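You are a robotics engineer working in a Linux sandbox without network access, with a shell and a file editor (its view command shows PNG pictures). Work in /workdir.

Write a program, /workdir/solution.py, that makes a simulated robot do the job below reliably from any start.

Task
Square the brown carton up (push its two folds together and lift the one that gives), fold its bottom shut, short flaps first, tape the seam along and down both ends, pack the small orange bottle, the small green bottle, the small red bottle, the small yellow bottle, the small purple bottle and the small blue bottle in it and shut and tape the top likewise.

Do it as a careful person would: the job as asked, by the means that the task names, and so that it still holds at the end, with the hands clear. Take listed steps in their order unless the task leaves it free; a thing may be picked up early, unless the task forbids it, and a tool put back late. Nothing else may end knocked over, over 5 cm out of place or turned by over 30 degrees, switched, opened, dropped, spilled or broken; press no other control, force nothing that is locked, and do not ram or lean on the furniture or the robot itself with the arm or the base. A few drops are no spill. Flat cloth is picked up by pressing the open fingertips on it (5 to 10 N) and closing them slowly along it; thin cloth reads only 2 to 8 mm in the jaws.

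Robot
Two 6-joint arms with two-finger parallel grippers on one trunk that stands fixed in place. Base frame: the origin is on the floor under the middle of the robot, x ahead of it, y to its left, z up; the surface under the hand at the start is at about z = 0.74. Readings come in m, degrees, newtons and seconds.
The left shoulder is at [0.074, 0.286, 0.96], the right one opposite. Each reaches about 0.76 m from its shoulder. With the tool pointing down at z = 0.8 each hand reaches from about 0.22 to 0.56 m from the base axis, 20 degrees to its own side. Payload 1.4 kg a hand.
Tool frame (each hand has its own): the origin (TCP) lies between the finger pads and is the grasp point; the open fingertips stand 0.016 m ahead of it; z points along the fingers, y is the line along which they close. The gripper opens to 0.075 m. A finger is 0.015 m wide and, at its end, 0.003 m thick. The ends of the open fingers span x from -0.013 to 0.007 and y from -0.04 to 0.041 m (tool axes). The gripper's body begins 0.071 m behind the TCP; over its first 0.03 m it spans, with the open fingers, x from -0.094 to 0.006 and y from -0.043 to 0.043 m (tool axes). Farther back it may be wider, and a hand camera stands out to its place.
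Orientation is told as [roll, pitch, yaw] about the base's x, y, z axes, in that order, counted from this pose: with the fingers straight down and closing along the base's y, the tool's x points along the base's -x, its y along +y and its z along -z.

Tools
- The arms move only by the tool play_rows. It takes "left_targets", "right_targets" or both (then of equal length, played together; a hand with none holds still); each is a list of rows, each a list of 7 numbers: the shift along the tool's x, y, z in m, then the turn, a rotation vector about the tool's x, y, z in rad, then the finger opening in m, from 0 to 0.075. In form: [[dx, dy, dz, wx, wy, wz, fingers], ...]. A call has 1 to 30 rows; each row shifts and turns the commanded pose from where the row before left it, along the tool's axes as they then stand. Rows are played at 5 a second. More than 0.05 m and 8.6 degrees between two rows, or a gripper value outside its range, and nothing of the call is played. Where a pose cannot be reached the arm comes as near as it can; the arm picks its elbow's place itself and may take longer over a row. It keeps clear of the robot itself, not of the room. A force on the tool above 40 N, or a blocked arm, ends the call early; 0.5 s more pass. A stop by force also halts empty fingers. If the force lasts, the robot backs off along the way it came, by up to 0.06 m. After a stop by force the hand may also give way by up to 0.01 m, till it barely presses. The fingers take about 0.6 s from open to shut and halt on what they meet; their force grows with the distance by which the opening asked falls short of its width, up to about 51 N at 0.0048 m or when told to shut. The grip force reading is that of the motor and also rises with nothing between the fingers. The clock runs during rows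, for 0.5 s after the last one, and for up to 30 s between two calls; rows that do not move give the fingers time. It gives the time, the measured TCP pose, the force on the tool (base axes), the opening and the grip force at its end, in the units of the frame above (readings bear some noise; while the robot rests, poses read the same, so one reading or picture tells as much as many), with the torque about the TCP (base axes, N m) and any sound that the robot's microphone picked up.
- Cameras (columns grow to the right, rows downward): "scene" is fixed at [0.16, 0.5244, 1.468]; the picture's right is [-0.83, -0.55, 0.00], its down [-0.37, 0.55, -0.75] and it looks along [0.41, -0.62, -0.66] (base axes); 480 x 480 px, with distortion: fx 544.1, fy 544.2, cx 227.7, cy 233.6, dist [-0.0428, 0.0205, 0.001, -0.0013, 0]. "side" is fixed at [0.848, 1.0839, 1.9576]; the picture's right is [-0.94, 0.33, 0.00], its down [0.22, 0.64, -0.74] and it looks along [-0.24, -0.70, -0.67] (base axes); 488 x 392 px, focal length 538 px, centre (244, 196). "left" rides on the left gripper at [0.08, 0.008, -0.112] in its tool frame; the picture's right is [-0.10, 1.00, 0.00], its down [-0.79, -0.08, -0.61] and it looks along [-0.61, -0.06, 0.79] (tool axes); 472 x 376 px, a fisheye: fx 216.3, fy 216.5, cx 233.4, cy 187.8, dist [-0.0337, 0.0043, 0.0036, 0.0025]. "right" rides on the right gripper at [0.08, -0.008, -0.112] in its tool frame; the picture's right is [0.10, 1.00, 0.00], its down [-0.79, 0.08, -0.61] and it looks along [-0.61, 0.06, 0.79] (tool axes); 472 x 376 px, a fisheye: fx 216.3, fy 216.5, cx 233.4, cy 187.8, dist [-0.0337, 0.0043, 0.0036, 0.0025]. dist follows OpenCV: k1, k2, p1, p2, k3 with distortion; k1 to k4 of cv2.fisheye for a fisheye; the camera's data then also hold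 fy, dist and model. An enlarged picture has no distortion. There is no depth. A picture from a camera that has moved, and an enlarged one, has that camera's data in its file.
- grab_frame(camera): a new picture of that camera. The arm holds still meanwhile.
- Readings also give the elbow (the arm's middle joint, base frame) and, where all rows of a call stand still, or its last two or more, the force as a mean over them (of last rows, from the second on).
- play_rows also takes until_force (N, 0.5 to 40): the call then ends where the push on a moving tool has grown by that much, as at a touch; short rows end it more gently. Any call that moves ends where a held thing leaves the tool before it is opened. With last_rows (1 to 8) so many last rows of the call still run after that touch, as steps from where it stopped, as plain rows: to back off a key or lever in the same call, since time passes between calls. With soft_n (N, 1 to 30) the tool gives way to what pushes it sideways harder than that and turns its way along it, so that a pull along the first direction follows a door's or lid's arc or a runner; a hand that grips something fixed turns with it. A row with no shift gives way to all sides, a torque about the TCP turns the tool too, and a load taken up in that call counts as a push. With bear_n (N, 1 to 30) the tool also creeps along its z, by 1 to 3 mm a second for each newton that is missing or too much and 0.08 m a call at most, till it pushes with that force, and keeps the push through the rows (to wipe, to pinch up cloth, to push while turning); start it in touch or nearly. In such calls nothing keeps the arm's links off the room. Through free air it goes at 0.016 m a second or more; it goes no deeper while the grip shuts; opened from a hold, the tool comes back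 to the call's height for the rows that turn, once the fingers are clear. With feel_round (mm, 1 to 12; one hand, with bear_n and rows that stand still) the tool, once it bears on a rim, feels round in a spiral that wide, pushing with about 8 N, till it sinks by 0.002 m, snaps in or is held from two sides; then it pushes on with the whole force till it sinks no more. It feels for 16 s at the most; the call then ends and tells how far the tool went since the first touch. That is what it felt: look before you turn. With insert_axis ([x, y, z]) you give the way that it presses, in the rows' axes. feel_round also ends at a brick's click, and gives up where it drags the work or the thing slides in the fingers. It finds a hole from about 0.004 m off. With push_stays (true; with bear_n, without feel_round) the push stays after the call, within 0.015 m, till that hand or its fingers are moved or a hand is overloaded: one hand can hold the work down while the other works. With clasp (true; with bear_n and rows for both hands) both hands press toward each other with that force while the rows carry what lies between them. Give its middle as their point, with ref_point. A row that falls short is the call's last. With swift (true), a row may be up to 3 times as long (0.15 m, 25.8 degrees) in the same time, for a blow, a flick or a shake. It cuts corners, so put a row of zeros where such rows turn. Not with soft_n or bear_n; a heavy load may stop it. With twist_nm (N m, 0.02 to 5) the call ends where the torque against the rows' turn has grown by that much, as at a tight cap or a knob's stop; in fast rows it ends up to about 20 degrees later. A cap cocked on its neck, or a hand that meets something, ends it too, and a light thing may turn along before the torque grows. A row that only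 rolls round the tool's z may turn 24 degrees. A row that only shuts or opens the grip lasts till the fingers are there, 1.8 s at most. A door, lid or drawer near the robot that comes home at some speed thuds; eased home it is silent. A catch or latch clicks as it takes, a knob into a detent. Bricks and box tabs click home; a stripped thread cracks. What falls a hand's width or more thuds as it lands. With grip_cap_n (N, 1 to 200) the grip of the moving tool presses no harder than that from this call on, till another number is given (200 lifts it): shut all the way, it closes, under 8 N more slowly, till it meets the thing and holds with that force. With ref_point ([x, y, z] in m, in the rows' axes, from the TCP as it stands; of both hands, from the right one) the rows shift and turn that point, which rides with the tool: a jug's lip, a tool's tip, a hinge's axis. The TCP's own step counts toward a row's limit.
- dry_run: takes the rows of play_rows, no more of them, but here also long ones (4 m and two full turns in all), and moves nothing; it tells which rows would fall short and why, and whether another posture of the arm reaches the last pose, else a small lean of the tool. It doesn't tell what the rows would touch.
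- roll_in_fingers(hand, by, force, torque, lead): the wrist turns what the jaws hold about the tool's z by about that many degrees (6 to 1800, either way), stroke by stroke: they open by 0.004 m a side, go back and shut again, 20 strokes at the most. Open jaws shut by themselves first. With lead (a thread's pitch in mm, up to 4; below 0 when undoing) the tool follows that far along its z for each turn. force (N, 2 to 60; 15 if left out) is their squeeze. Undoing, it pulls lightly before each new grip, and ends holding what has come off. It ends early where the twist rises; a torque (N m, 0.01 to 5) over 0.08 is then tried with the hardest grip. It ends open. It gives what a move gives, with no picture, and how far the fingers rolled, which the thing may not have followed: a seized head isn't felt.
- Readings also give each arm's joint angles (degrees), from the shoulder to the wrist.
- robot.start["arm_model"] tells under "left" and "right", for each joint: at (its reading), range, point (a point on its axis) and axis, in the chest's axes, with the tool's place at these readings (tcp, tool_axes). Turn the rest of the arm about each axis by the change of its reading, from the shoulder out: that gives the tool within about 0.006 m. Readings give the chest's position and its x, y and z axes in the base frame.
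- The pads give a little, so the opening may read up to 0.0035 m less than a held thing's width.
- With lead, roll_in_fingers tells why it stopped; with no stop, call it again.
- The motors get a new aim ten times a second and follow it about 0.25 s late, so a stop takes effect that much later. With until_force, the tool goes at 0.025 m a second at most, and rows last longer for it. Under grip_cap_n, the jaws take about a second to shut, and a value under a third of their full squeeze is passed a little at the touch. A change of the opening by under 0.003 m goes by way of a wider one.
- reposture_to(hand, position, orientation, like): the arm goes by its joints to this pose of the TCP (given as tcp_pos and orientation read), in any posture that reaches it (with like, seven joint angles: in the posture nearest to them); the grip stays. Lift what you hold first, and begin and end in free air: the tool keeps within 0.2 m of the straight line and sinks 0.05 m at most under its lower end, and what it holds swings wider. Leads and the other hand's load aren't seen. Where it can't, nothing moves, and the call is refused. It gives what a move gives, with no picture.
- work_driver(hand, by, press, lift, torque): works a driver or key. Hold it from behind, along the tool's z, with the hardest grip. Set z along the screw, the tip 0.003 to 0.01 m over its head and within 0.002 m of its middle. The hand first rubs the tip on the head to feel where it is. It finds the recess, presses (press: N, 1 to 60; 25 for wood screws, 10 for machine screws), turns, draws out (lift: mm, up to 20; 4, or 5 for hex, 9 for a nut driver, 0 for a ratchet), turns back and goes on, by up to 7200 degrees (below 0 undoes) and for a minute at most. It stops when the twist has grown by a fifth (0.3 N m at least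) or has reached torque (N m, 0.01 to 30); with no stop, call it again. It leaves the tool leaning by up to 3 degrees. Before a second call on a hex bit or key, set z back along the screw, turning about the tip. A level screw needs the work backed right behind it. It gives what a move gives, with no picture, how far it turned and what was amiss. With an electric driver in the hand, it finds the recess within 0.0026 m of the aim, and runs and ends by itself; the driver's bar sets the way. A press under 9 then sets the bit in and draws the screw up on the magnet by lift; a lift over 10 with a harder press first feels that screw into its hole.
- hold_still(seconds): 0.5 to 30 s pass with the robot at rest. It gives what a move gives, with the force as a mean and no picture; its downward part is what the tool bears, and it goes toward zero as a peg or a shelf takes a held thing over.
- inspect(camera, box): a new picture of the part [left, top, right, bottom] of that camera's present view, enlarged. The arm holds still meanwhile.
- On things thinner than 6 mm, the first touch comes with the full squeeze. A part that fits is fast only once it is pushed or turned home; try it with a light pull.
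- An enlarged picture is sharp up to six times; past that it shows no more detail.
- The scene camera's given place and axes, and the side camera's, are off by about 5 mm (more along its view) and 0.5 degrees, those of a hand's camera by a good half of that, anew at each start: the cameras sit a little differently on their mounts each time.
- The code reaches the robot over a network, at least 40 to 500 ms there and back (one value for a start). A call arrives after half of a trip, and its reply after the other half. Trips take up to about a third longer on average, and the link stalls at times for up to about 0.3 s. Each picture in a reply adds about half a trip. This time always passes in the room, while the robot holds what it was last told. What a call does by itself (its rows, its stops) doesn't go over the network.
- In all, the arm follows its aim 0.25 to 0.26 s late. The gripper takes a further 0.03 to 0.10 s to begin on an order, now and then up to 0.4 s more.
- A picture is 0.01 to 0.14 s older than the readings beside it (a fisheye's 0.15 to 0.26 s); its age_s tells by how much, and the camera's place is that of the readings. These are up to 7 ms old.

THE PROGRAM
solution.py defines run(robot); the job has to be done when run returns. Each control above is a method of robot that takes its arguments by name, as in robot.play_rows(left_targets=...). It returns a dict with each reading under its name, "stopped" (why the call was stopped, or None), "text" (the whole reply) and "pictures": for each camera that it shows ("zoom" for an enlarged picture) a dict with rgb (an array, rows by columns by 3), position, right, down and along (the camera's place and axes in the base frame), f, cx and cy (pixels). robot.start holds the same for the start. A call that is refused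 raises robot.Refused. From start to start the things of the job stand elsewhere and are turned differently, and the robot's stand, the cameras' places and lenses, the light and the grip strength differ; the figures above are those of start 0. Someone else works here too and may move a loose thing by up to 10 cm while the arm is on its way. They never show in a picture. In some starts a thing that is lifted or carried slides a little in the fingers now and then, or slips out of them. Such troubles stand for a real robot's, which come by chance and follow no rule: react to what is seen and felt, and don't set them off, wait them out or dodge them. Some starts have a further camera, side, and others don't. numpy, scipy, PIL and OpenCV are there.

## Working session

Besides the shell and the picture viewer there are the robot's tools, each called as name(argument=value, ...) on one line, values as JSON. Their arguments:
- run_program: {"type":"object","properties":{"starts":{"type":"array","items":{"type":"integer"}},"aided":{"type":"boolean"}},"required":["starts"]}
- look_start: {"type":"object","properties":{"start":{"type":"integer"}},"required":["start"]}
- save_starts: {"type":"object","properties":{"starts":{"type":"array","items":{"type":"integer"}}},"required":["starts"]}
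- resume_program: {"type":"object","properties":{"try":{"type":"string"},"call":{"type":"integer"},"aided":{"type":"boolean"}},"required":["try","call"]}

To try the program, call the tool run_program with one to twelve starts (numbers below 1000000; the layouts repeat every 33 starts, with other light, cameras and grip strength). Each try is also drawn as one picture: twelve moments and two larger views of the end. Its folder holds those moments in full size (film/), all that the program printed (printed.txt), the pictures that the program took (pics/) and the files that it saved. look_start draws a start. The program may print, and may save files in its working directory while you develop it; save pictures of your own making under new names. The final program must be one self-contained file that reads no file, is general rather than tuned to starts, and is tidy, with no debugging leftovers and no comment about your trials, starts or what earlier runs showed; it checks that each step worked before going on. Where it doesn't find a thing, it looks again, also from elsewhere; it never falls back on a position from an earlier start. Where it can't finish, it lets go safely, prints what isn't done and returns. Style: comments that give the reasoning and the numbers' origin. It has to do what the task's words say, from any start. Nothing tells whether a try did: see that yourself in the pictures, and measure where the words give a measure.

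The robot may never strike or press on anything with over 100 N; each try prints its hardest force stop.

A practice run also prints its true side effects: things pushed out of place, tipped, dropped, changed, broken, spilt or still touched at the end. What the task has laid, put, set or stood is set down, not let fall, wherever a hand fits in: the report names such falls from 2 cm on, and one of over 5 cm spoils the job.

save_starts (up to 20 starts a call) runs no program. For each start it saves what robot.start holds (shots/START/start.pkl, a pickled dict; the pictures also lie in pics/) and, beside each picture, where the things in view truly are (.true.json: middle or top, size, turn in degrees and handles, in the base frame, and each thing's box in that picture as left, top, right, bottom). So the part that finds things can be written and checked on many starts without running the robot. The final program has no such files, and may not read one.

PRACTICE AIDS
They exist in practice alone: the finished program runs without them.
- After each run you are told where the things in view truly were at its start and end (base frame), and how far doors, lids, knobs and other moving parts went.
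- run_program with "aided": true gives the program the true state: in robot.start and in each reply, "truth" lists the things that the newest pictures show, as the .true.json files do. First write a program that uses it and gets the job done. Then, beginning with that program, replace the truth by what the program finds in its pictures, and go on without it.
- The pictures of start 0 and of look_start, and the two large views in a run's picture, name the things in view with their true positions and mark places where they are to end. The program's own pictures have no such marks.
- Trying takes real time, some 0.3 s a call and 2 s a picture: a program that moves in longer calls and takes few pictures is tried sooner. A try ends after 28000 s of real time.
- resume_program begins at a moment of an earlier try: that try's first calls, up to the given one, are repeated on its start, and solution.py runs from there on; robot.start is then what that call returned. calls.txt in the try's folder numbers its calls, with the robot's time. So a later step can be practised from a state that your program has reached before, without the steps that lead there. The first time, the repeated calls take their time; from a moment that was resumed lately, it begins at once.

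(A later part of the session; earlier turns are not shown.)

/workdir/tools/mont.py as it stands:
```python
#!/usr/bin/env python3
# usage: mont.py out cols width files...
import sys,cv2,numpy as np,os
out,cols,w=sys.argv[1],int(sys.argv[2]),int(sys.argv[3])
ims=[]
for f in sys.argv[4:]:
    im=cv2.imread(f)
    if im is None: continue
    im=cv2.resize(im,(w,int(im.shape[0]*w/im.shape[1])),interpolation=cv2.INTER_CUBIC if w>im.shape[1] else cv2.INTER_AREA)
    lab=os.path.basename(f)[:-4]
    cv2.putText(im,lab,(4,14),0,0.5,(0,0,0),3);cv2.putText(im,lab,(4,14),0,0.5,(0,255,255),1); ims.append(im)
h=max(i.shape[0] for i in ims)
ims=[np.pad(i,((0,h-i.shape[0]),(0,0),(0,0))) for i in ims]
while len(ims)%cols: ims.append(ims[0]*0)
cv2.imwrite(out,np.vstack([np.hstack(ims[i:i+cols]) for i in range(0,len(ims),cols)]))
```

```bash
cd /workdir; tools/dev; cd tools; time SKIP=1 ./mm 3 10 | cut -c1-220 | grep -v "^ready\|^fold\|^top\|^off\|^down\|^up\|^in \|^rolled" | head -120
```

```text
   parted 155 7 4 7fold_long fold 93 93 [-60.  36.]
   call 155 after fold 93 93 [-60.  36.]: arms, plate, things [  4.  87. 209.]
   call 157 after 8tape: arms, plate, things [ 7. 88. 49.]
   twist 168 19 8tape lifted
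   parted 176 3 4 8tape edge [-0.095  0.     0.018]
   call 176 after edge [-0.095  0.     0.018]: arms, plate, things [   4.   88. 1000.]
   stow (-0.055, -0.031) [-7.5  7.5] -20 [-5.   2.5] 1
   stow (-0.055, 0.031) [ 2.5 10. ] 80 [0. 5.] 6
   stow (0.055, -0.031) [-7.5 -2.5] -20 [-5.  0.] 4
   stow (0.055, 0.031) [10.  -7.5] 20 [7.5 2.5] 4
   stow (0, -0.031) [-10.    2.5] 80 [-7.5  0. ] 9
   stow (0, 0.027) [2.5 5. ] 80 [0. 5.] 12
   call 394 after 12fold_long: arms, plate, things [ 41.  13. 134.]
   call 444 after fold 93 93 [-60.  36.]: arms, plate, things [  6.  79. 140.]
   parted 446 8 4 12fold_long fold 93 93 [-60.  36.]
   call 446 after fold 93 93 [-60.  36.]: arms, plate, things [  4.  84. 173.]
   call 448 after 13tape: arms, plate, things [ 6. 84. 49.]
   twist 459 19 13tape lifted
   call 465 after up [-0.095 -0.    -0.01 ]: arms, plate, things [  4.  85. 266.]
   parted 467 3 4 13tape edge [-0.096  0.     0.018]
   call 467 after edge [-0.096  0.     0.018]: arms, plate, things [   4.   85. 1000.]
0surv(24 12) 1make(37 31) 2jump(99 99) 5read(31 17) 6fold(36 17) 7fold(25 24) 8tape(18 13) 9turn(9 31) 10pac(21 11) 11fol(48 18) 12fol(30 18) 13tap(15 17) 14ret(21 17)
mock 3 ok 861 s 429 calls, cpu 87
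   call 33 after put: arms, plate, things [367.   9.  11.]
   call 34 after 6fold_short: arms, plate, things [347.  13.  58.]
   parted 123 7 4 7fold_long fold 93 93 [-60.  36.]
   call 123 after fold 93 93 [-60.  36.]: arms, plate, things [  4.  87. 210.]
   call 125 after 8tape: arms, plate, things [ 7. 47. 55.]
   twist 136 19 8tape lifted
   parted 144 3 4 8tape edge [-0.095  0.     0.018]
   call 144 after edge [-0.095  0.     0.018]: arms, plate, things [   4.   88. 1000.]
   stow (-0.055, -0.031) [-7.5  7.5] -20 [-5.   2.5] 1
   stow (-0.055, 0.031) [ 2.5 10. ] 80 [0. 5.] 6
   stow (0.055, -0.031) [-7.5 -2.5] -20 [-5.  0.] 4
   stow (0.055, 0.031) [10.  -7.5] 20 [7.5 2.5] 4
   stow (0, -0.031) [-7.5  0. ] -20 [-5.  0.] 4
   stow (0, 0.027) [5. 5.] 80 [2.5 5. ] 11
   call 364 after 12fold_long: arms, plate, things [ 41.  13. 122.]
   call 414 after fold 93 93 [-60.  36.]: arms, plate, things [  6.  79. 131.]
   parted 416 8 4 12fold_long fold 93 93 [-60.  36.]
   call 416 after fold 93 93 [-60.  36.]: arms, plate, things [  4.  84. 169.]
   parted 418 5 4 13tape 13tape
   call 418 after 13tape: arms, plate, things [ 6. 46. 57.]
   twist 429 19 13tape lifted
   call 435 after up [-0.095 -0.    -0.01 ]: arms, plate, things [  4.  85. 207.]
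   parted 437 3 4 13tape edge [-0.096 -0.     0.018]
   call 437 after edge [-0.096 -0.     0.018]: arms, plate, things [   4.   85. 1000.]
   call 472 after 14return_gun: arms, plate, things [388.  11.  13.]
   call 473 after 14return_gun: arms, plate, things [397.  13.   8.]
0surv(21 10) 1make(39 39) 2jump(21 17) 5read(27 17) 6fold(36 17) 7fold(25 24) 8tape(18 13) 9turn(9 31) 10pac(21 11) 11fol(48 18) 12fol(30 18) 13tap(15 17) 14ret(21 17)
mock 10 ok 807 s 400 calls, cpu 80
real	1m28.397s
user	2m46.807s
sys	0m0.538s
```

run_program(starts=[0,3,10,26], aided=true)

```text
start 0: the program ran to its end; ended at 188 s after 141 calls; force stops 0; side effects: none; picture: runs/052_start0/film.png
truly, at the start (base frame, m): brown carton middle [0.419, 0.122, 0.742], turned -71.0 degrees; small orange bottle middle [0.522, -0.324, 0.793], turned -30.0 degrees; brown carton inside top [0.365, 0.103, 0.798], turned -71.0 degrees; small green bottle middle [0.388, -0.162, 0.793], turned 78.0 degrees; small red bottle middle [0.478, -0.145, 0.793], turned 131.0 degrees; small yellow bottle middle [0.643, -0.293, 0.793], turned 147.0 degrees; small purple bottle middle [0.565, -0.209, 0.793], turned 109.0 degrees; small blue bottle middle [0.374, -0.272, 0.793], turned -164.0 degrees; brown carton left bottom flap middle [0.328, 0.117, 0.748], turned to 0.0 degrees (shut 90.0, open 0.0); brown carton front bottom flap middle [0.333, 0.092, 0.742], turned to 0.0 degrees (shut 90.0, open 0.0); brown carton back bottom flap middle [0.369, -0.012, 0.749], turned to 0.0 degrees (shut 90.0, open 0.0); brown carton left wall middle [0.41, 0.146, 0.748], turned to 2.0 degrees (shut 90.0, open 0.0); brown carton back wall middle [0.455, 0.018, 0.749], turned to 178.0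 degrees (shut 90.0, open 0.0); brown carton left top flap middle [0.492, 0.174, 0.748], turned to 0.0 degrees (shut 90.0, open 0.0); brown carton front top flap middle [0.504, 0.152, 0.742], turned to 0.0 degrees (shut 90.0, open 0.0); brown carton back top flap middle [0.54, 0.048, 0.749], turned to 0.0 degrees (shut 90.0, open 0.0)
truly, at the end (base frame, m): brown carton middle [0.522, 0.126, 0.742], turned -95.0 degrees; small orange bottle middle [0.522, -0.324, 0.793], turned -30.0 degrees; brown carton inside top [0.465, 0.131, 0.798], turned -95.0 degrees; small green bottle middle [0.448, -0.248, 0.793], turned 64.0 degrees; small red bottle middle [0.436, -0.335, 0.793], turned 106.0 degrees; small yellow bottle middle [0.569, -0.277, 0.793], turned 148.0 degrees; small purple bottle middle [0.565, -0.209, 0.793], turned 109.0 degrees; small blue bottle middle [0.374, -0.272, 0.793], turned -164.0 degrees; brown carton right wall middle [0.511, -0.008, 0.744], turned to 2.0 degrees (shut 90.0, open 0.0); brown carton back wall middle [0.513, 0.017, 0.749], turned to 178.0 degrees (shut 90.0, open 0.0); brown carton back bottom flap middle [0.422, 0.024, 0.754], turned to -8.4 degrees (shut 90.0, open 0.0); brown carton right bottom flap middle [0.424, -0.001, 0.744], turned to 0.1 degrees (shut 90.0, open 0.0); brown carton back top flap middle [0.603, 0.009, 0.749], turned to 0.0 degrees (shut 90.0, open 0.0); brown carton front bottom flap middle [0.431, 0.134, 0.742], turned to 0.1 degrees (shut 90.0, open 0.0); brown carton left bottom flap middle [0.437, 0.158, 0.748], turned to 0.0 degrees (shut 90.0, open 0.0); brown carton left wall middle [0.524, 0.151, 0.748], turned to 2.0 degrees (shut 90.0, open 0.0)
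truly, parts that move: brown carton left bottom flap turns from 90 (shut) to 0 (open) degrees: 0 at the start, 0 to 0 on the way, 0 at the end; brown carton front bottom flap turns from 90 (shut) to 0 (open) degrees: 0 at the start, 0 to 0.1 on the way, 0.1 at the end; brown carton back bottom flap turns from 90 (shut) to 0 (open) degrees: 0 at the start, -25.2 to 0 on the way, -8.4 at the end; brown carton left wall turns from 90 (shut) to 0 (open) degrees: 2 at the start, 2 to 2 on the way, 2 at the end; brown carton back wall turns from 90 (shut) to 0 (open) degrees: 178 at the start, 178 to 178 on the way, 178 at the end; brown carton left top flap turns from 90 (shut) to 0 (open) degrees: 0 at the start, 0 to 0 on the way, 0 at the end; brown carton front top flap turns from 90 (shut) to 0 (open) degrees: 0 at the start, 0 to 0.3 on the way, 0.3 at the end; brown carton back top flap turns from 90 (shut) to 0 (open) degrees: 0 at the start, 0 to 0 on the way, 0 at the end

start 3: the program ran to its end; ended at 211 s after 141 calls; force stops 0; side effects: none; picture: runs/052_start3/film.png
truly, at the start (base frame, m): brown carton middle [0.443, 0.08, 0.742], turned -65.0 degrees; small orange bottle middle [0.549, -0.158, 0.793], turned -54.0 degrees; brown carton inside top [0.392, 0.056, 0.798], turned -65.0 degrees; small green bottle middle [0.452, -0.307, 0.793], turned 34.0 degrees; small red bottle middle [0.367, -0.152, 0.793], turned -164.0 degrees; small yellow bottle middle [0.565, -0.275, 0.793], turned -114.0 degrees; small purple bottle middle [0.635, 0.003, 0.793], turned 58.0 degrees; small blue bottle middle [0.345, -0.218, 0.793], turned 79.0 degrees; brown carton back bottom flap middle [0.407, -0.058, 0.749], turned to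 0.0 degrees (shut 90.0, open 0.0); folded blue t-shirt middle [0.445, 0.615, 0.771], turned -179.0 degrees; folded white t-shirt middle [0.451, 0.61, 0.75], turned 179.0 degrees; blue tape gun middle [0.522, 0.313, 0.769], turned 7.0 degrees; brown carton back wall middle [0.49, -0.019, 0.749], turned to 178.0 degrees (shut 90.0, open 0.0); brown carton front bottom flap middle [0.361, 0.042, 0.742], turned to 0.0 degrees (shut 90.0, open 0.0); brown carton left bottom flap middle [0.354, 0.066, 0.748], turned to 0.0 degrees (shut 90.0, open 0.0); brown carton left wall middle [0.433, 0.103, 0.748], turned to 2.0 degrees (shut 90.0, open 0.0)
truly, at the end (base frame, m): brown carton middle [0.517, 0.116, 0.742], turned -103.0 degrees; small orange bottle middle [0.483, -0.245, 0.793], turned -63.0 degrees; brown carton inside top [0.461, 0.128, 0.798], turned -103.0 degrees; small green bottle middle [0.452, -0.307, 0.793], turned 34.0 degrees; small red bottle middle [0.348, -0.311, 0.793], turned 167.0 degrees; small yellow bottle middle [0.565, -0.275, 0.793], turned -114.0 degrees; small purple bottle middle [0.547, -0.202, 0.793], turned 41.0 degrees; small blue bottle middle [0.334, -0.244, 0.793], turned 75.0 degrees; brown carton right wall middle [0.487, -0.016, 0.744], turned to 2.0 degrees (shut 90.0, open 0.0); brown carton back wall middle [0.493, 0.008, 0.749], turned to 178.0 degrees (shut 90.0, open 0.0); brown carton back bottom flap middle [0.404, 0.028, 0.754], turned to -9.7 degrees (shut 90.0, open 0.0); brown carton right bottom flap middle [0.402, 0.003, 0.744], turned to 0.2 degrees (shut 90.0, open 0.0); brown carton back top flap middle [0.581, -0.012, 0.75], turned to -1.4 degrees (shut 90.0, open 0.0); brown carton front bottom flap middle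 [0.428, 0.135, 0.742], turned to 0.1 degrees (shut 90.0, open 0.0); brown carton front top flap middle [0.605, 0.096, 0.742], turned to 1.3 degrees (shut 90.0, open 0.0); brown carton left bottom flap middle [0.437, 0.159, 0.748], turned to 0.0 degrees (shut 90.0, open 0.0)
truly, parts that move: brown carton back bottom flap turns from 90 (shut) to 0 (open) degrees: 0 at the start, -19.7 to 0.1 on the way, -9.7 at the end; brown carton back wall turns from 90 (shut) to 0 (open) degrees: 178 at the start, 178 to 178 on the way, 178 at the end; brown carton front bottom flap turns from 90 (shut) to 0 (open) degrees: 0 at the start, 0 to 0.1 on the way, 0.1 at the end; brown carton left bottom flap turns from 90 (shut) to 0 (open) degrees: 0 at the start, 0 to 0 on the way, 0 at the end; brown carton left wall turns from 90 (shut) to 0 (open) degrees: 2 at the start, 2 to 2 on the way, 2 at the end; brown carton back top flap turns from 90 (shut) to 0 (open) degrees: 0 at the start, -1.9 to 0 on the way, -1.4 at the end; brown carton left top flap turns from 90 (shut) to 0 (open) degrees: 0 at the start, 0 to 0 on the way, 0 at the end; brown carton front top flap turns from 90 (shut) to 0 (open) degrees: 0 at the start, 0 to 2.2 on the way, 1.3 at the end

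start 10: the program ran to its end; ended at 146 s after 104 calls; force stops 0; side effects: none; picture: runs/052_start10/film.png
truly, at the start (base frame, m): brown carton middle [0.536, 0.027, 0.742], turned -130.0 degrees; small orange bottle middle [0.378, -0.214, 0.793], turned 158.0 degrees; brown carton inside top [0.492, 0.063, 0.798], turned -130.0 degrees; small green bottle middle [0.381, -0.367, 0.793], turned 158.0 degrees; small red bottle middle [0.292, -0.386, 0.793], turned 53.0 degrees; small yellow bottle middle [0.564, -0.264, 0.793], turned 179.0 degrees; small purple bottle middle [0.453, -0.334, 0.793], turned -114.0 degrees; small blue bottle middle [0.578, -0.334, 0.793], turned -149.0 degrees; brown carton back bottom flap middle [0.396, 0.0, 0.749], turned to 0.0 degrees (shut 90.0, open 0.0); brown carton right wall middle [0.45, -0.078, 0.744], turned to 2.0 degrees (shut 90.0, open 0.0); brown carton back wall middle [0.466, -0.058, 0.749], turned to 178.0 degrees (shut 90.0, open 0.0); brown carton front bottom flap middle [0.466, 0.084, 0.742], turned to 0.0 degrees (shut 90.0, open 0.0); brown carton left bottom flap middle [0.485, 0.101, 0.748], turned to 0.0 degrees (shut 90.0, open 0.0); brown carton left wall middle [0.552, 0.046, 0.748], turned to 2.0 degrees (shut 90.0, open 0.0); brown carton back top flap middle [0.536, -0.116, 0.749], turned to 0.0 degrees (shut 90.0, open 0.0); blue tape gun middle [0.479, 0.251, 0.769], turned 4.0 degrees
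truly, at the end (base frame, m): brown carton middle [0.509, 0.096, 0.742], turned -93.0 degrees; small orange bottle middle [0.336, -0.296, 0.793], turned 144.0 degrees; brown carton inside top [0.453, 0.099, 0.798], turned -93.0 degrees; small green bottle middle [0.381, -0.367, 0.793], turned 158.0 degrees; small red bottle middle [0.292, -0.386, 0.793], turned 53.0 degrees; small yellow bottle middle [0.564, -0.264, 0.793], turned 179.0 degrees; small purple bottle middle [0.453, -0.334, 0.793], turned -114.0 degrees; small blue bottle middle [0.578, -0.334, 0.793], turned -149.0 degrees; brown carton right wall middle [0.503, -0.039, 0.744], turned to 2.0 degrees (shut 90.0, open 0.0); brown carton back wall middle [0.504, -0.014, 0.749], turned to 178.0 degrees (shut 90.0, open 0.0); brown carton back bottom flap middle [0.414, -0.009, 0.753], turned to -7.7 degrees (shut 90.0, open 0.0); brown carton right bottom flap middle [0.416, -0.035, 0.744], turned to 0.1 degrees (shut 90.0, open 0.0); brown carton back top flap middle [0.595, -0.018, 0.75], turned to -0.6 degrees (shut 90.0, open 0.0); brown carton front bottom flap middle [0.418, 0.1, 0.742], turned to 0.1 degrees (shut 90.0, open 0.0); brown carton left bottom flap middle [0.423, 0.125, 0.748], turned to 0.0 degrees (shut 90.0, open 0.0); brown carton left wall middle [0.51, 0.121, 0.748], turned to 2.0 degrees (shut 90.0, open 0.0)
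truly, parts that move: brown carton back bottom flap turns from 90 (shut) to 0 (open) degrees: 0 at the start, -23.1 to 0 on the way, -7.7 at the end; brown carton right wall turns from 90 (shut) to 0 (open) degrees: 2 at the start, 2 to 2 on the way, 2 at the end; brown carton back wall turns from 90 (shut) to 0 (open) degrees: 178 at the start, 178 to 178 on the way, 178 at the end; brown carton front bottom flap turns from 90 (shut) to 0 (open) degrees: 0 at the start, 0 to 0.1 on the way, 0.1 at the end; brown carton left bottom flap turns from 90 (shut) to 0 (open) degrees: 0 at the start, 0 to 0 on the way, 0 at the end; brown carton left wall turns from 90 (shut) to 0 (open) degrees: 2 at the start, 2 to 2 on the way, 2 at the end; brown carton back top flap turns from 90 (shut) to 0 (open) degrees: 0 at the start, -0.6 to 0 on the way, -0.6 at the end; brown carton right bottom flap turns from 90 (shut) to 0 (open) degrees: -0 at the start, -0 to 0.1 on the way, 0.1 at the end

start 26: the program ran to its end; ended at 204 s after 130 calls; force stops 0; side effects: none; picture: runs/052_start26/film.png
truly, at the start (base frame, m): brown carton middle [0.453, 0.131, 0.742], turned -90.0 degrees; small orange bottle middle [0.37, -0.137, 0.793], turned -54.0 degrees; brown carton inside top [0.397, 0.131, 0.798], turned -90.0 degrees; small green bottle middle [0.567, -0.192, 0.793], turned -57.0 degrees; small red bottle middle [0.482, -0.103, 0.793], turned -4.0 degrees; small yellow bottle middle [0.449, -0.196, 0.793], turned 25.0 degrees; small purple bottle middle [0.359, -0.297, 0.793], turned -174.0 degrees; small blue bottle middle [0.421, -0.268, 0.793], turned 178.0 degrees; brown carton back bottom flap middle [0.363, 0.021, 0.749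], turned to 0.0 degrees (shut 90.0, open 0.0); brown carton front bottom flap middle [0.363, 0.131, 0.742], turned to 0.0 degrees (shut 90.0, open 0.0); brown carton left bottom flap middle [0.366, 0.156, 0.748], turned to 0.0 degrees (shut 90.0, open 0.0); brown carton back wall middle [0.454, 0.021, 0.749], turned to 178.0 degrees (shut 90.0, open 0.0); brown carton left wall middle [0.453, 0.156, 0.748], turned to 2.0 degrees (shut 90.0, open 0.0); brown carton back top flap middle [0.545, 0.022, 0.749], turned to 0.0 degrees (shut 90.0, open 0.0); brown carton left top flap middle [0.54, 0.157, 0.748], turned to 0.0 degrees (shut 90.0, open 0.0); brown carton front top flap middle [0.544, 0.131, 0.742], turned to 0.0 degrees (shut 90.0, open 0.0)
truly, at the end (base frame, m): brown carton middle [0.527, 0.125, 0.742], turned -98.0 degrees; small orange bottle middle [0.496, -0.237, 0.793], turned -75.0 degrees; brown carton inside top [0.471, 0.133, 0.798], turned -98.0 degrees; small green bottle middle [0.567, -0.192, 0.793], turned -57.0 degrees; small red bottle middle [0.555, -0.268, 0.793], turned -26.0 degrees; small yellow bottle middle [0.45, -0.324, 0.793], turned 7.0 degrees; small purple bottle middle [0.359, -0.297, 0.793], turned -174.0 degrees; small blue bottle middle [0.421, -0.268, 0.793], turned 178.0 degrees; brown carton right wall middle [0.508, -0.009, 0.744], turned to 2.0 degrees (shut 90.0, open 0.0); brown carton back wall middle [0.512, 0.016, 0.749], turned to 178.0 degrees (shut 90.0, open 0.0); brown carton back bottom flap middle [0.422, 0.029, 0.753], turned to -6.6 degrees (shut 90.0, open 0.0); brown carton right bottom flap middle [0.422, 0.003, 0.744], turned to 0.2 degrees (shut 90.0, open 0.0); brown carton back top flap middle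 [0.602, 0.004, 0.75], turned to -0.7 degrees (shut 90.0, open 0.0); brown carton front bottom flap middle [0.437, 0.138, 0.742], turned to 0.1 degrees (shut 90.0, open 0.0); brown carton left wall middle [0.531, 0.15, 0.748], turned to 2.0 degrees (shut 90.0, open 0.0); brown carton front top flap middle [0.617, 0.112, 0.742], turned to 1.1 degrees (shut 90.0, open 0.0)
truly, parts that move: brown carton back bottom flap turns from 90 (shut) to 0 (open) degrees: 0 at the start, -20.3 to 0.2 on the way, -6.6 at the end; brown carton front bottom flap turns from 90 (shut) to 0 (open) degrees: 0 at the start, 0 to 0.1 on the way, 0.1 at the end; brown carton left bottom flap turns from 90 (shut) to 0 (open) degrees: 0 at the start, 0 to 0 on the way, 0 at the end; brown carton back wall turns from 90 (shut) to 0 (open) degrees: 178 at the start, 178 to 178 on the way, 178 at the end; brown carton left wall turns from 90 (shut) to 0 (open) degrees: 2 at the start, 2 to 2 on the way, 2 at the end; brown carton back top flap turns from 90 (shut) to 0 (open) degrees: 0 at the start, -0.7 to 0 on the way, -0.7 at the end; brown carton left top flap turns from 90 (shut) to 0 (open) degrees: 0 at the start, 0 to 0 on the way, 0 at the end; brown carton front top flap turns from 90 (shut) to 0 (open) degrees: 0 at the start, 0 to 1.1 on the way, 1.1 at the end
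```

```bash
cd /workdir; for s in 0 3 10 26; do echo "--- $s"; sed -n '/3raise/,$p' runs/052_start$s/out.txt | cut -c1-210 | head -14; done; cat tools/o; cat tools/tr.py
```

```text
--- 0
== 3raise_flap @88 t=126
  look#96 lr q0.93 K(0.430 0.065 0.745; -82) 2 0 -0 -0 0 0 0 -0 0 err(10 2 -0; -0) [ 0.7 -0.2 -0.3 -0.6  1.9 -0.4] [ 0.1  0.5 -0.2 -4.4 -1.3 -0.4]
planted #98 | l e(-5 7 2; 1 1 0) F(-2.2 1.5 7.1) w0.0 | r e(-9 -6 -5; -1 2 -0) F(-1.9 -1.3 8.4) w0.0 | C [0.474, 0.126, 0.745] y-83 t2 W2
in #101 | l e(2 0 2; -0 -1 0) F(-2.7 -1.2 0.8) w0.0 | r e(0 -3 -3; 1 -0 -0) F(1.9 -0.9 16.3) w0.0 | C [0.465, 0.126, 0.745] y-84 t2 W2
   twist 102 18
  look#104 l q0.68 K(0.424 0.066 0.745; -84) 2 0 -0 -23 0 0 0 -0 0 err(15 -0 -3; 1) [ 0.7 -0.2 -0.3 -1.2  1.6  0.2]
arc #104 | l e(-1 -0 -4; 0 -0 0) F(-4.0 -1.2 -4.7) w0.0 | r e(-1 -2 -3; 1 0 0) F(1.2 0.1 15.2) w0.0 | C [0.466, 0.127, 0.745] y-85 t2 bB-24 W2
  look#107 l q0.65 K(0.431 0.066 0.745; -84) 2 0 -0 -19 0 0 0 -0 0 err(20 0 -3; 1) [ 0.8 -0.4 -0.2 -1.3  1.9  0.3]
arc #107 | l e(-19 -0 -5; 0 3 -1) F(-9.0 -0.6 -2.6) w0.0 | r e(-1 -2 -3; 1 0 0) F(2.5 -0.2 13.2) w0.0 | C [0.467, 0.127, 0.745] y-85 t2 bB-23 W2
  look#110 l q0.73 K(0.431 0.066 0.745; -84) 2 0 -0 -16 0 0 0 -0 0 err(17 -0 -3; 2) [ 0.8 -0.4 -0.2 -1.3  1.6  0.5]
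arc #110 | l e(-23 2 -6; 1 4 -2) F(-10.0 0.1 -1.9) w0.0 | r e(1 -2 -3; 1 -0 0) F(2.4 0.2 16.9) w0.0 | C [0.471, 0.127, 0.745] y-86 t2 bB-17 W2
  look#113 l q0.74 K(0.431 0.066 0.745; -85) 2 0 -0 -15 0 0 0 -0 0 err(16 -0 -3; 1) [ 0.8 -0.3 -0.2 -1.4  1.6  0.6]
arc #113 | l e(-21 2 -7; 1 4 -1) F(-9.6 0.3 0.3) w0.0 | r e(2 -2 -3; 1 -0 0) F(2.8 -0.7 15.4) w0.0 | C [0.472, 0.127, 0.745] y-86 t2 bB-15 W2
  look#116 l q0.75 K(0.432 0.067 0.745; -85) 2 0 -0 -16 0 0 0 -0 0 err(17 -1 -3; 1) [ 0.8 -0.3 -0.2 -1.6  1.6  0.8]
--- 3
== 3raise_flap @90 t=144
  look#97 lr q0.94 K(0.423 0.067 0.745; -90) 2 0 -0 0 0 0 0 -0 0 err(7 3 -0; 1) [-1.   1.4 -1.2  0.7 -0.4  2.2] [ 0.7 -0.8  1.  -1.9  0.8  0.3]
planted #99 | l e(-6 9 -4; 2 1 0) F(-2.2 1.9 6.2) w0.0 | r e(-7 -3 1; -1 1 -0) F(-1.6 -2.2 9.9) w0.0 | C [0.478, 0.118, 0.745] y-92 t2 W2
in #102 | l e(3 -0 2; -0 -1 0) F(-2.6 -0.2 -0.2) w0.0 | r e(-1 -4 -3; -1 1 -1) F(0.1 -0.7 13.1) w0.0 | C [0.468, 0.121, 0.745] y-93 t2 W2
   twist 103 19
  look#104 l q0.72 K(0.414 0.068 0.745; -91) 2 0 -0 -18 0 0 0 -0 0 err(10 0 -5; 3) [-1.   1.5 -1.2  0.5 -0.7  2.5]
arc #104 | l e(-1 0 -4; 0 0 -0) F(-4.7 1.2 -3.7) w0.0 | r e(-2 -3 -2; -0 1 -0) F(2.1 -1.0 13.8) w0.0 | C [0.468, 0.121, 0.747] y-94 t3 bB-15 W2 fT2
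   twist 105 18
  look#107 l q0.79 K(0.415 0.068 0.745; -92) 2 0 -0 -19 0 0 0 -0 0 err(10 0 -5; 2) [-1.   1.5 -1.2  0.2 -0.8  2.6]
arc #107 | l e(-15 6 -7; 1 3 -0) F(-7.2 1.4 -3.3) w0.0 | r e(-1 -2 -2; -0 1 -0) F(2.1 0.2 13.0) w0.0 | C [0.469, 0.121, 0.747] y-94 t3 bB-16 W2 fT2
   twist 108 18
  look#110 l q0.78 K(0.415 0.068 0.745; -92) 2 0 -0 -19 0 0 0 -0 0 err(9 0 -5; 2) [-1.   1.6 -1.1 -0.1 -0.8  2.7]
arc #110 | l e(-15 6 -9; 1 3 -1) F(-6.8 0.8 -3.6) w0.0 | r e(-1 -2 -2; -0 1 -0) F(1.8 0.1 12.1) w0.0 | C [0.47, 0.121, 0.747] y-94 t3 bB-16 W2
   twist 111 17
--- 10
== 3raise_flap @51 t=82
  look#57 lr q0.93 K(0.426 0.031 0.745; -85) 2 0 -0 0 0 0 0 0 0 err(16 -6 -0; 0) [-0.4 -1.   0.3 -2.5 -1.3 -1.5] [-1.   0.5 -0.4 -1.5 -0.7  0. ]
planted #60 | l e(-3 5 5; 1 0 0) F(-3.8 2.4 8.2) w0.0 | r e(-8 -4 -3; -1 2 0) F(-1.0 -0.7 8.8) w0.0 | C [0.468, 0.099, 0.745] y-85 t2 W2
in #63 | l e(2 0 1; 0 -1 0) F(-1.9 -2.4 -1.6) w0.0 | r e(1 -3 -2; -1 0 -1) F(-1.1 -0.7 14.3) w0.0 | C [0.458, 0.097, 0.745] y-88 t2 W2
   twist 64 18
  look#66 l q0.68 K(0.431 0.027 0.745; -85) 2 0 -0 -14 0 0 -0 0 0 err(29 -10 -4; 3) [-0.3 -1.3  0.6 -3.2 -0.8 -1.2]
arc #66 | l e(-2 -0 -3; 0 -0 -0) F(-4.6 -1.1 -5.0) w0.0 | r e(-1 -2 -2; -0 1 -0) F(2.7 1.5 12.5) w0.0 | C [0.459, 0.097, 0.746] y-88 t2 bB-22 W2
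  look#69 l q0.69 K(0.426 0.028 0.745; -85) 2 0 -0 -17 0 0 -0 0 0 err(23 -7 -3; 1) [-0.3 -1.1  0.6 -3.3 -1.3 -1.1]
arc #69 | l e(-18 -0 1; 1 2 -1) F(-9.5 1.2 -0.8) w0.0 | r e(5 -3 -3; -0 -0 -0) F(3.4 0.6 12.5) w0.0 | C [0.461, 0.095, 0.745] y-86 t2 bB-18 W2
  look#72 l q0.71 K(0.423 0.030 0.745; -86) 2 0 -0 -16 0 0 -0 0 0 err(20 -5 -3; 0) [-0.3 -1.   0.6 -3.4 -1.4 -1.1]
arc #72 | l e(-16 -2 -4; 0 3 -1) F(-8.7 1.1 -1.7) w0.0 | r e(5 -3 -3; -0 -0 -0) F(3.2 1.1 13.9) w0.0 | C [0.461, 0.095, 0.745] y-86 t2 bB-16 W2
  look#75 l q0.76 K(0.423 0.030 0.745; -86) 2 0 -0 -16 0 0 -0 0 0 err(21 -5 -3; 0) [-0.3 -0.9  0.6 -3.5 -1.5 -1. ]
arc #75 | l e(-14 -4 -5; -0 3 -1) F(-7.0 -1.0 -1.8) w0.0 | r e(5 -3 -3; -0 -0 -0) F(2.8 0.0 13.6) w0.0 | C [0.461, 0.095, 0.745] y-86 t2 bB-16 W2
  look#78 l q0.73 K(0.424 0.029 0.745; -85) 2 0 -0 -16 0 0 -0 0 0 err(21 -6 -3; 1) [-0.3 -0.9  0.6 -3.6 -1.4 -1.1]
--- 26
== 3raise_flap @77 t=134
  look#83 lr q0.95 K(0.424 0.078 0.745; -89) 2 0 0 0 0 0 0 -0 0 err(-9 1 -0; 0) [-0.4  0.5 -0.   2.8  0.6 -1.5] [-0.3 -0.   0.7  2.  -1.2 -2.6]
planted #86 | l e(-5 6 -0; 2 1 -0) F(-3.3 1.2 6.3) w0.0 | r e(-8 -4 -1; -1 2 0) F(-1.2 -2.2 9.4) w0.0 | C [0.493, 0.133, 0.745] y-89 t2 W2
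in #90 | l e(4 1 2; 1 -1 0) F(-3.9 0.2 1.3) w0.0 | r e(-1 -4 -4; -0 1 -0) F(-0.6 0.6 11.8) w0.0 | C [0.482, 0.133, 0.745] y-91 t2 W2
   twist 91 19
  look#93 l q0.65 K(0.414 0.078 0.745; -89) 2 0 0 -18 0 0 0 -0 0 err(-7 0 -4; 2) [-0.5  0.4  0.1  2.3 -0.1 -0.9]
arc #93 | l e(0 1 -4; 1 -1 0) F(-2.8 0.1 -6.0) w0.0 | r e(-2 -2 -3; -0 1 0) F(1.8 -0.7 14.9) w0.0 | C [0.483, 0.133, 0.746] y-91 t2 bB-18 W2
   twist 94 18
  look#96 l q0.67 K(0.424 0.076 0.745; -89) 2 0 0 -16 0 0 0 -0 0 err(3 0 -3; 2) [-0.3  0.2  0.3  1.9 -0.  -0.7]
arc #96 | l e(-13 3 -5; 1 2 -0) F(-8.5 1.4 -3.9) w0.0 | r e(-1 -3 -4; -0 1 0) F(1.9 0.9 12.8) w0.0 | C [0.482, 0.132, 0.745] y-91 t2 bB-20 W2
   twist 97 18
  look#99 l q0.67 K(0.418 0.078 0.745; -89) 2 0 0 -15 0 0 0 -0 0 err(-7 2 -3; 2) [-0.4  0.3  0.1  2.1 -0.8 -0.5]
arc #99 | l e(-19 5 -8; 2 3 -1) F(-8.2 0.9 -1.6) w0.0 | r e(2 -4 -4; -0 0 0) F(3.2 -1.0 11.1) w0.0 | C [0.486, 0.131, 0.745] y-91 t2 bB-14 W2
   twist 100 18
#!/bin/bash
# o run start [from-pattern] : out.txt, compact
sed -n "/${3:-.}/,\$p" /workdir/runs/$(printf %03d $1)_start$2/out.txt | sed -E 's/ -0( |\)|;)/ 0\1/g; s/ -0( |\)|;)/ 0\1/g; s/ 0 0 0 0 err/ err/; s/([ (\[-])0\./\1./g; s/, / /g; s/  +/ /g; s/ w0\.0//g' | cut -c1-${4:-200}
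"""tr.py run first last: per-call trace"""
from an import *
for l in log(glob.glob('../runs/%03d_*'%int(sys.argv[1]))[0] if sys.argv[1].isdigit() else '../runs/'+sys.argv[1]):
    r=l['reply']; t={x['name']:x for x in r.get('truth',[])}
    if int(sys.argv[2])<=l['n']<=int(sys.argv[3]) and 'left_tcp_pos' in r:
        c=t.get(sys.argv[5] if len(sys.argv)>5 else 'brown carton',{})
        print(l['n'],r['time_s'],c.get('centre'),c.get('yaw'),c.get('tilt'),*['%s%.0f'%(''.join(a[0] for a in n.split()[2:4]),v['now']) for n,v in t.items() if 'flap' in n and abs(v['now'])>2],*['| %s %s w%.0f'%(apply(rd(r,h),TIP),r[h+'_ft_force'],1000*r[h+'_grip_width']) for h in HANDS if len(sys.argv)<5 or h[0] in sys.argv[4]])
```

```bash
cd /workdir; ls runs/052_start0/ | head -50 | tr '\n' ' '; python3 tools/mont.py v/a.png 3 472 runs/052_start0/L096_left.png runs/052_start0/L104_left.png runs/052_start0/L107_left.png runs/052_start10/L066_left.png runs/052_start10/L069_left.png $(ls runs/052_start0/pics/*zoom*.png | tail -1)
```

```text
L006_scene.png L011_left.png L011_right.png L011_scene.png L077_left.png L077_right.png L087_left.png L087_right.png L087_scene.png L096_left.png L096_right.png L104_left.png L107_left.png L110_left.png L113_left.png L116_left.png L119_left.png L122_left.png L125_left.png L128_left.png L138_left.png L138_right.png calls.txt film film.png log.pkl marks.pkl out.txt pics printed.txt solution.py 
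```

View /workdir/v/a.png

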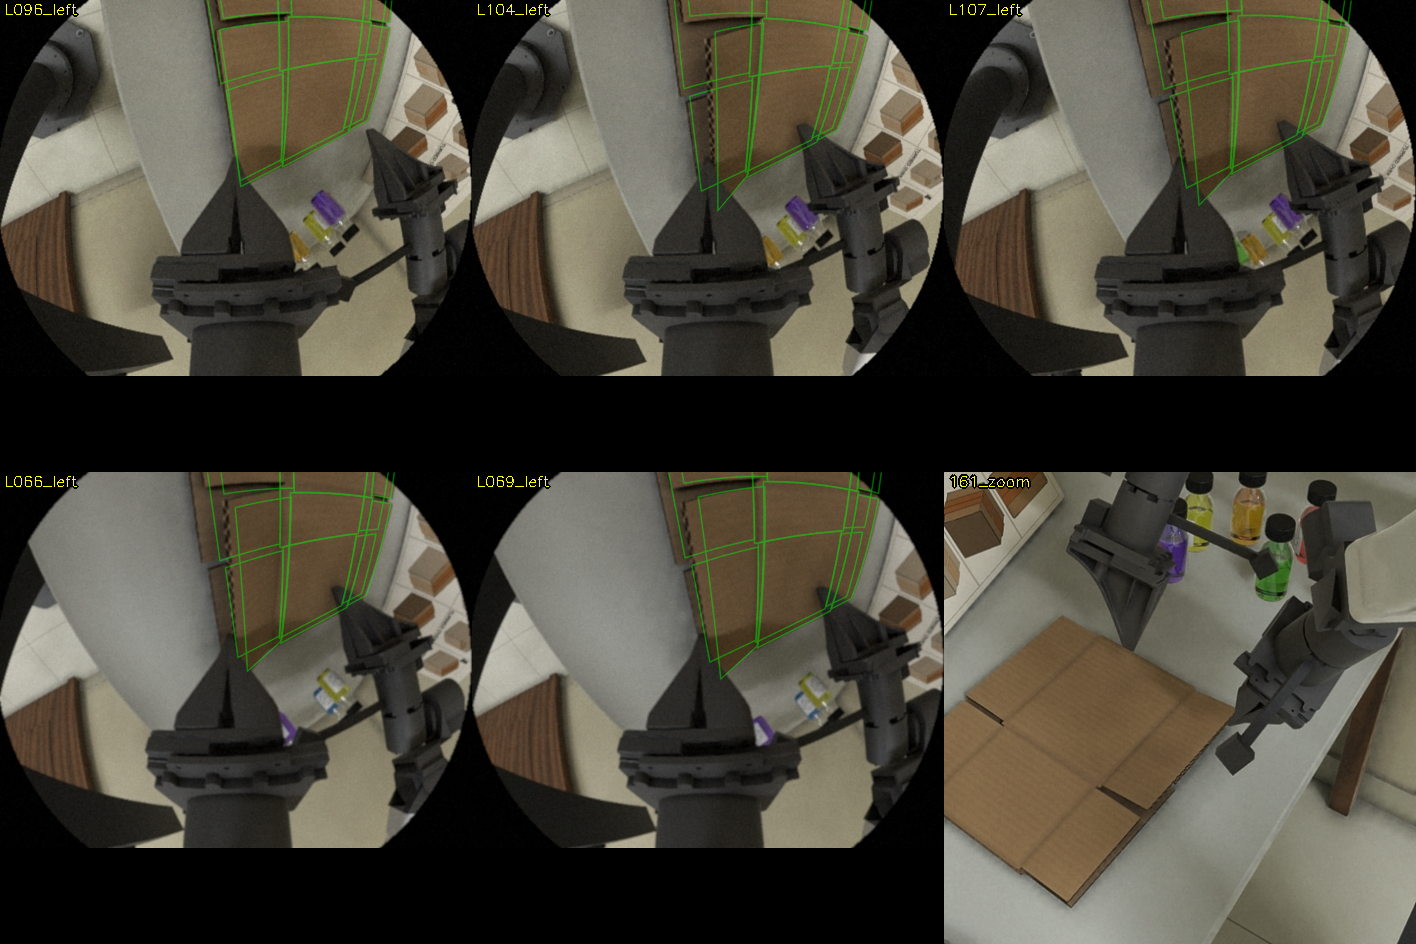

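```bash
cd /workdir; sed -n '/^def raise_flap/,/^def flap_grip/p' runs/051_start3/solution.py; for s in 0 3 26; do echo "--- $s"; tools/o 51 $s 3raise 190 | sed -n '3,11p' | grep -v look; done; echo; tools/o 44 2 raise 190 | sed -n 2,10p | grep -v look
```

```text
def raise_flap(A, S):
    """Bends the upper long bottom flap up, to have a handle on the flat carton."""
    # That flap overhangs the short one under it by 4 mm, so a fingertip that stands on the table catches it alone.
    def scoop(p):
        return at(p, flat(S)[:3, :3] @ rot(X, 28) @ rot(Y, -15) @ DOWN)

    def places(z):
        pin = at(vec(0.128, 0.022, 0.01 + z), rot(X, np.interp(flat(S)[0, 3], (0.46, 0.56), (10, 28))) @ rot(Y, 30) @ axes(-Z, x=-Y))
        return scoop(apply(flat(S), vec(0.125, -0.133, z + 0.003))), flat(S) @ pin

    for hand, T in zip(HANDS, places(0.04)):
        A.travel(hand, T, 0)
    S.look(*HANDS, angles=np.zeros(5))
    away = flat(S)[:3, 1]
    A.both(*places(0.02), speed=0.06)
    for hand in HANDS:
        A.settle(hand, 0.003)
    A.both(*places(0), (-2 * Z, -6 * Z), speed=0.04)
    state(A, "planted")  # DBG
    # A leaning finger jams when it is pushed along the table, so the carton is brought to the finger.
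    A.move("right", shifted(A.goal["right"], -0.03 * away), push=-4 * Z - 3 * away, speed=0.03)
    A.both(scoop(A.tip("left")), shifted(A.goal["right"], -A.miss("right")), (4 * away, -13 * Z - away), speed=0.03)
    state(A, "in")  # DBG
    hinge = A.tip("left") + FLAP * away
    for angles in (np.arange(0, 16, 1), np.arange(16, 35, 2), np.arange(35, 75, 3), np.arange(75, 118, 3)):
        out, up = (np.outer(sind(a), Z) - np.outer(cosd(a), away) for a in (angles, angles + 90))
        A.play({"left": [(scoop(hinge + FLAP * o + 0.006 * sind(a) * Z), 0, 3.5 * u * min(1, a / 25) - 4.5 * o * cosd(a)) for a, o, u in zip(angles, out, up)]})
        state(A, "arc", ["left"])  # DBG
    A.robot.hold_still(seconds=5)
    A.move("left", [scoop(hinge + 0.06 * (sind(a) * Z - cosd(a) * away)) for a in (80, 55)] + [scoop(hinge + 0.06 * Z - 0.08 * away)], speed=0.08)
    A.ease_off("right")
    A.move("right", shifted(A.goal["right"], 0.07 * Z), speed=0.08)
    S.rim = shifted(S.rim, ((hinge - S.rim[:3, 3]) @ away + 0.01) * away)
    S.angles[3] = -50
    S.look(*HANDS, angles=(0, 0, 0, 15, 0))
    check(S.angles[3] < -35, "the flap has not come up")


def flap_grip(angle):
--- 0
 parted 80 4
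planted #87 | l e(-4 4 2; 1 1 0) F(-3.1 1.2 6.9) | r e(-5 -5 -5; -1 2 0) F(-.9 -1.1 8.0) | C [.477 .127 .745] y-82 t2 W2
 parted 88 4
in #89 | l e(2 0 2; 0 -1 0) F(-.9 -1.6 -1.6) | r e(-0 -3 -2; -1 1 0) F(-.7 -.9 12.3) | C [.469 .126 .745] y-84 t2 W2
arc #90 | l e(-0 1 -7; 1 0 0) F(-4.1 -1.9 -4.2) | C [.47 .127 .745] y-84 t2 bB-9 W2
arc #91 | l e(-4 5 -13; 2 1 0) F(-4.1 -.6 -6.3) | C [.476 .129 .745] y-86 t2 bB-19 W2
arc #92 | l e(-23 5 -22; 2 5 -1) F(-8.1 .2 -1.2) | C [.48 .13 .745] y-87 t2 bB-41 W2
arc #93 | l e(-4 2 1; 0 1 0) F(-5.7 .7 1.0) | C [.481 .13 .745] y-87 t2 bB-110 W2
--- 3
planted #97 | l e(-6 8 -4; 2 1 0) F(-1.9 .8 4.3) | r e(-8 -3 2; -1 1 0) F(-2.0 -2.8 10.3) | C [.478 .118 .745] y-92 t2 W2
in #99 | l e(7 -3 4; 0 -2 1) F(-3.0 -.7 -1.2) | r e(-0 -3 -3; -1 1 -1) F(.1 -.8 13.8) | C [.47 .12 .745] y-92 t2 W2
arc #100 | l e(0 1 -5; 0 0 1) F(-3.3 -.8 -5.2) | C [.471 .12 .745] y-93 t2 bB-11 W2
arc #101 | l e(-2 4 -9; 1 1 0) F(-3.5 .1 -4.9) | C [.474 .121 .746] y-94 t2 bB-22 W2
arc #102 | l e(-15 10 -15; 2 4 0) F(-6.5 2.0 -1.1) | C [.482 .123 .745] y-96 t2 bB-49 W2
arc #103 | l e(23 -4 19; -2 -5 1) F(-1.0 1.1 .3) | C [.483 .123 .745] y-96 t2 bB-43 W2
== 4square_up @110 t=197
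--- 26
planted #80 | l e(-5 6 0; 2 1 0) F(-3.2 2.0 7.0) | r e(-7 -6 -1; -1 1 0) F(-2.0 -3.2 8.1) | C [.487 .132 .745] y-90 t2 W2
 parted 81 1
in #82 | l e(3 2 2; 1 -1 0) F(-3.7 .1 2.3) | r e(-0 -4 -4; -1 0 0) F(-.1 -.1 12.0) | C [.477 .134 .745] y-92 t2 W2
arc #83 | l e(-0 1 -6; 0 0 0) F(-4.3 -.2 -3.1) | C [.477 .134 .745] y-92 t2 bB-10 W2
arc #84 | l e(-4 3 -12; 1 1 0) F(-4.2 -.6 -6.2) | C [.481 .135 .746] y-93 t3 bB-16 W2
arc #85 | l e(-23 11 -21; 3 5 -1) F(-6.3 1.2 -1.3) | C [.491 .137 .747] y-96 t3 bB-34 W2
!! 86 a pose was out of reach ['left hrm can: row 13 (row 13: the arm would meet the other arm; short by .005 m and 1.0 degrees)']
TROUBLE a pose was out of reach
end #86 | l e(-0 0 0; 0 0 0) F(-5.1 2.1 .8) | r e(4 -1 -4; 0 0 0) F(.8 .8 10.7) | C [.491 .137 .745] y-96 t2 bB-96 W2

 parted 86 24
planted #95 | l e(-5 6 -2; 1 1 0) F(-1.6 1.3 3.8) | r e(-9 -5 -3; -1 2 0) F(-1.4 -2.2 7.6) | C [.472 .081 .745] y-88 t2 W2
in #97 | l e(3 1 2; 0 0 0) F(-1.9 -1.8 -.6) | r e(1 -4 -3; -1 1 0) F(.3 -.4 13.3) | C [.461 .081 .745] y-90 t2 W2
arc #98 | l e(0 0 -4; 0 0 0) F(-3.4 -1.7 -5.3) | C [.462 .081 .745] y-90 t2 bB-11 W2
arc #99 | l e(-3 3 -9; 1 1 -1) F(-2.7 -.6 -6.8) | C [.465 .082 .745] y-91 t2 bB-23 W2
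arc #100 | l e(-19 4 -17; 2 4 -2) F(-6.0 .0 -1.7) | C [.468 .083 .745] y-92 t2 bB-47 W2
arc #101 | l e(21 -7 20; -3 -4 0) F(.0 .8 .1) | C [.468 .083 .745] y-92 t2 bB-49 W2
```

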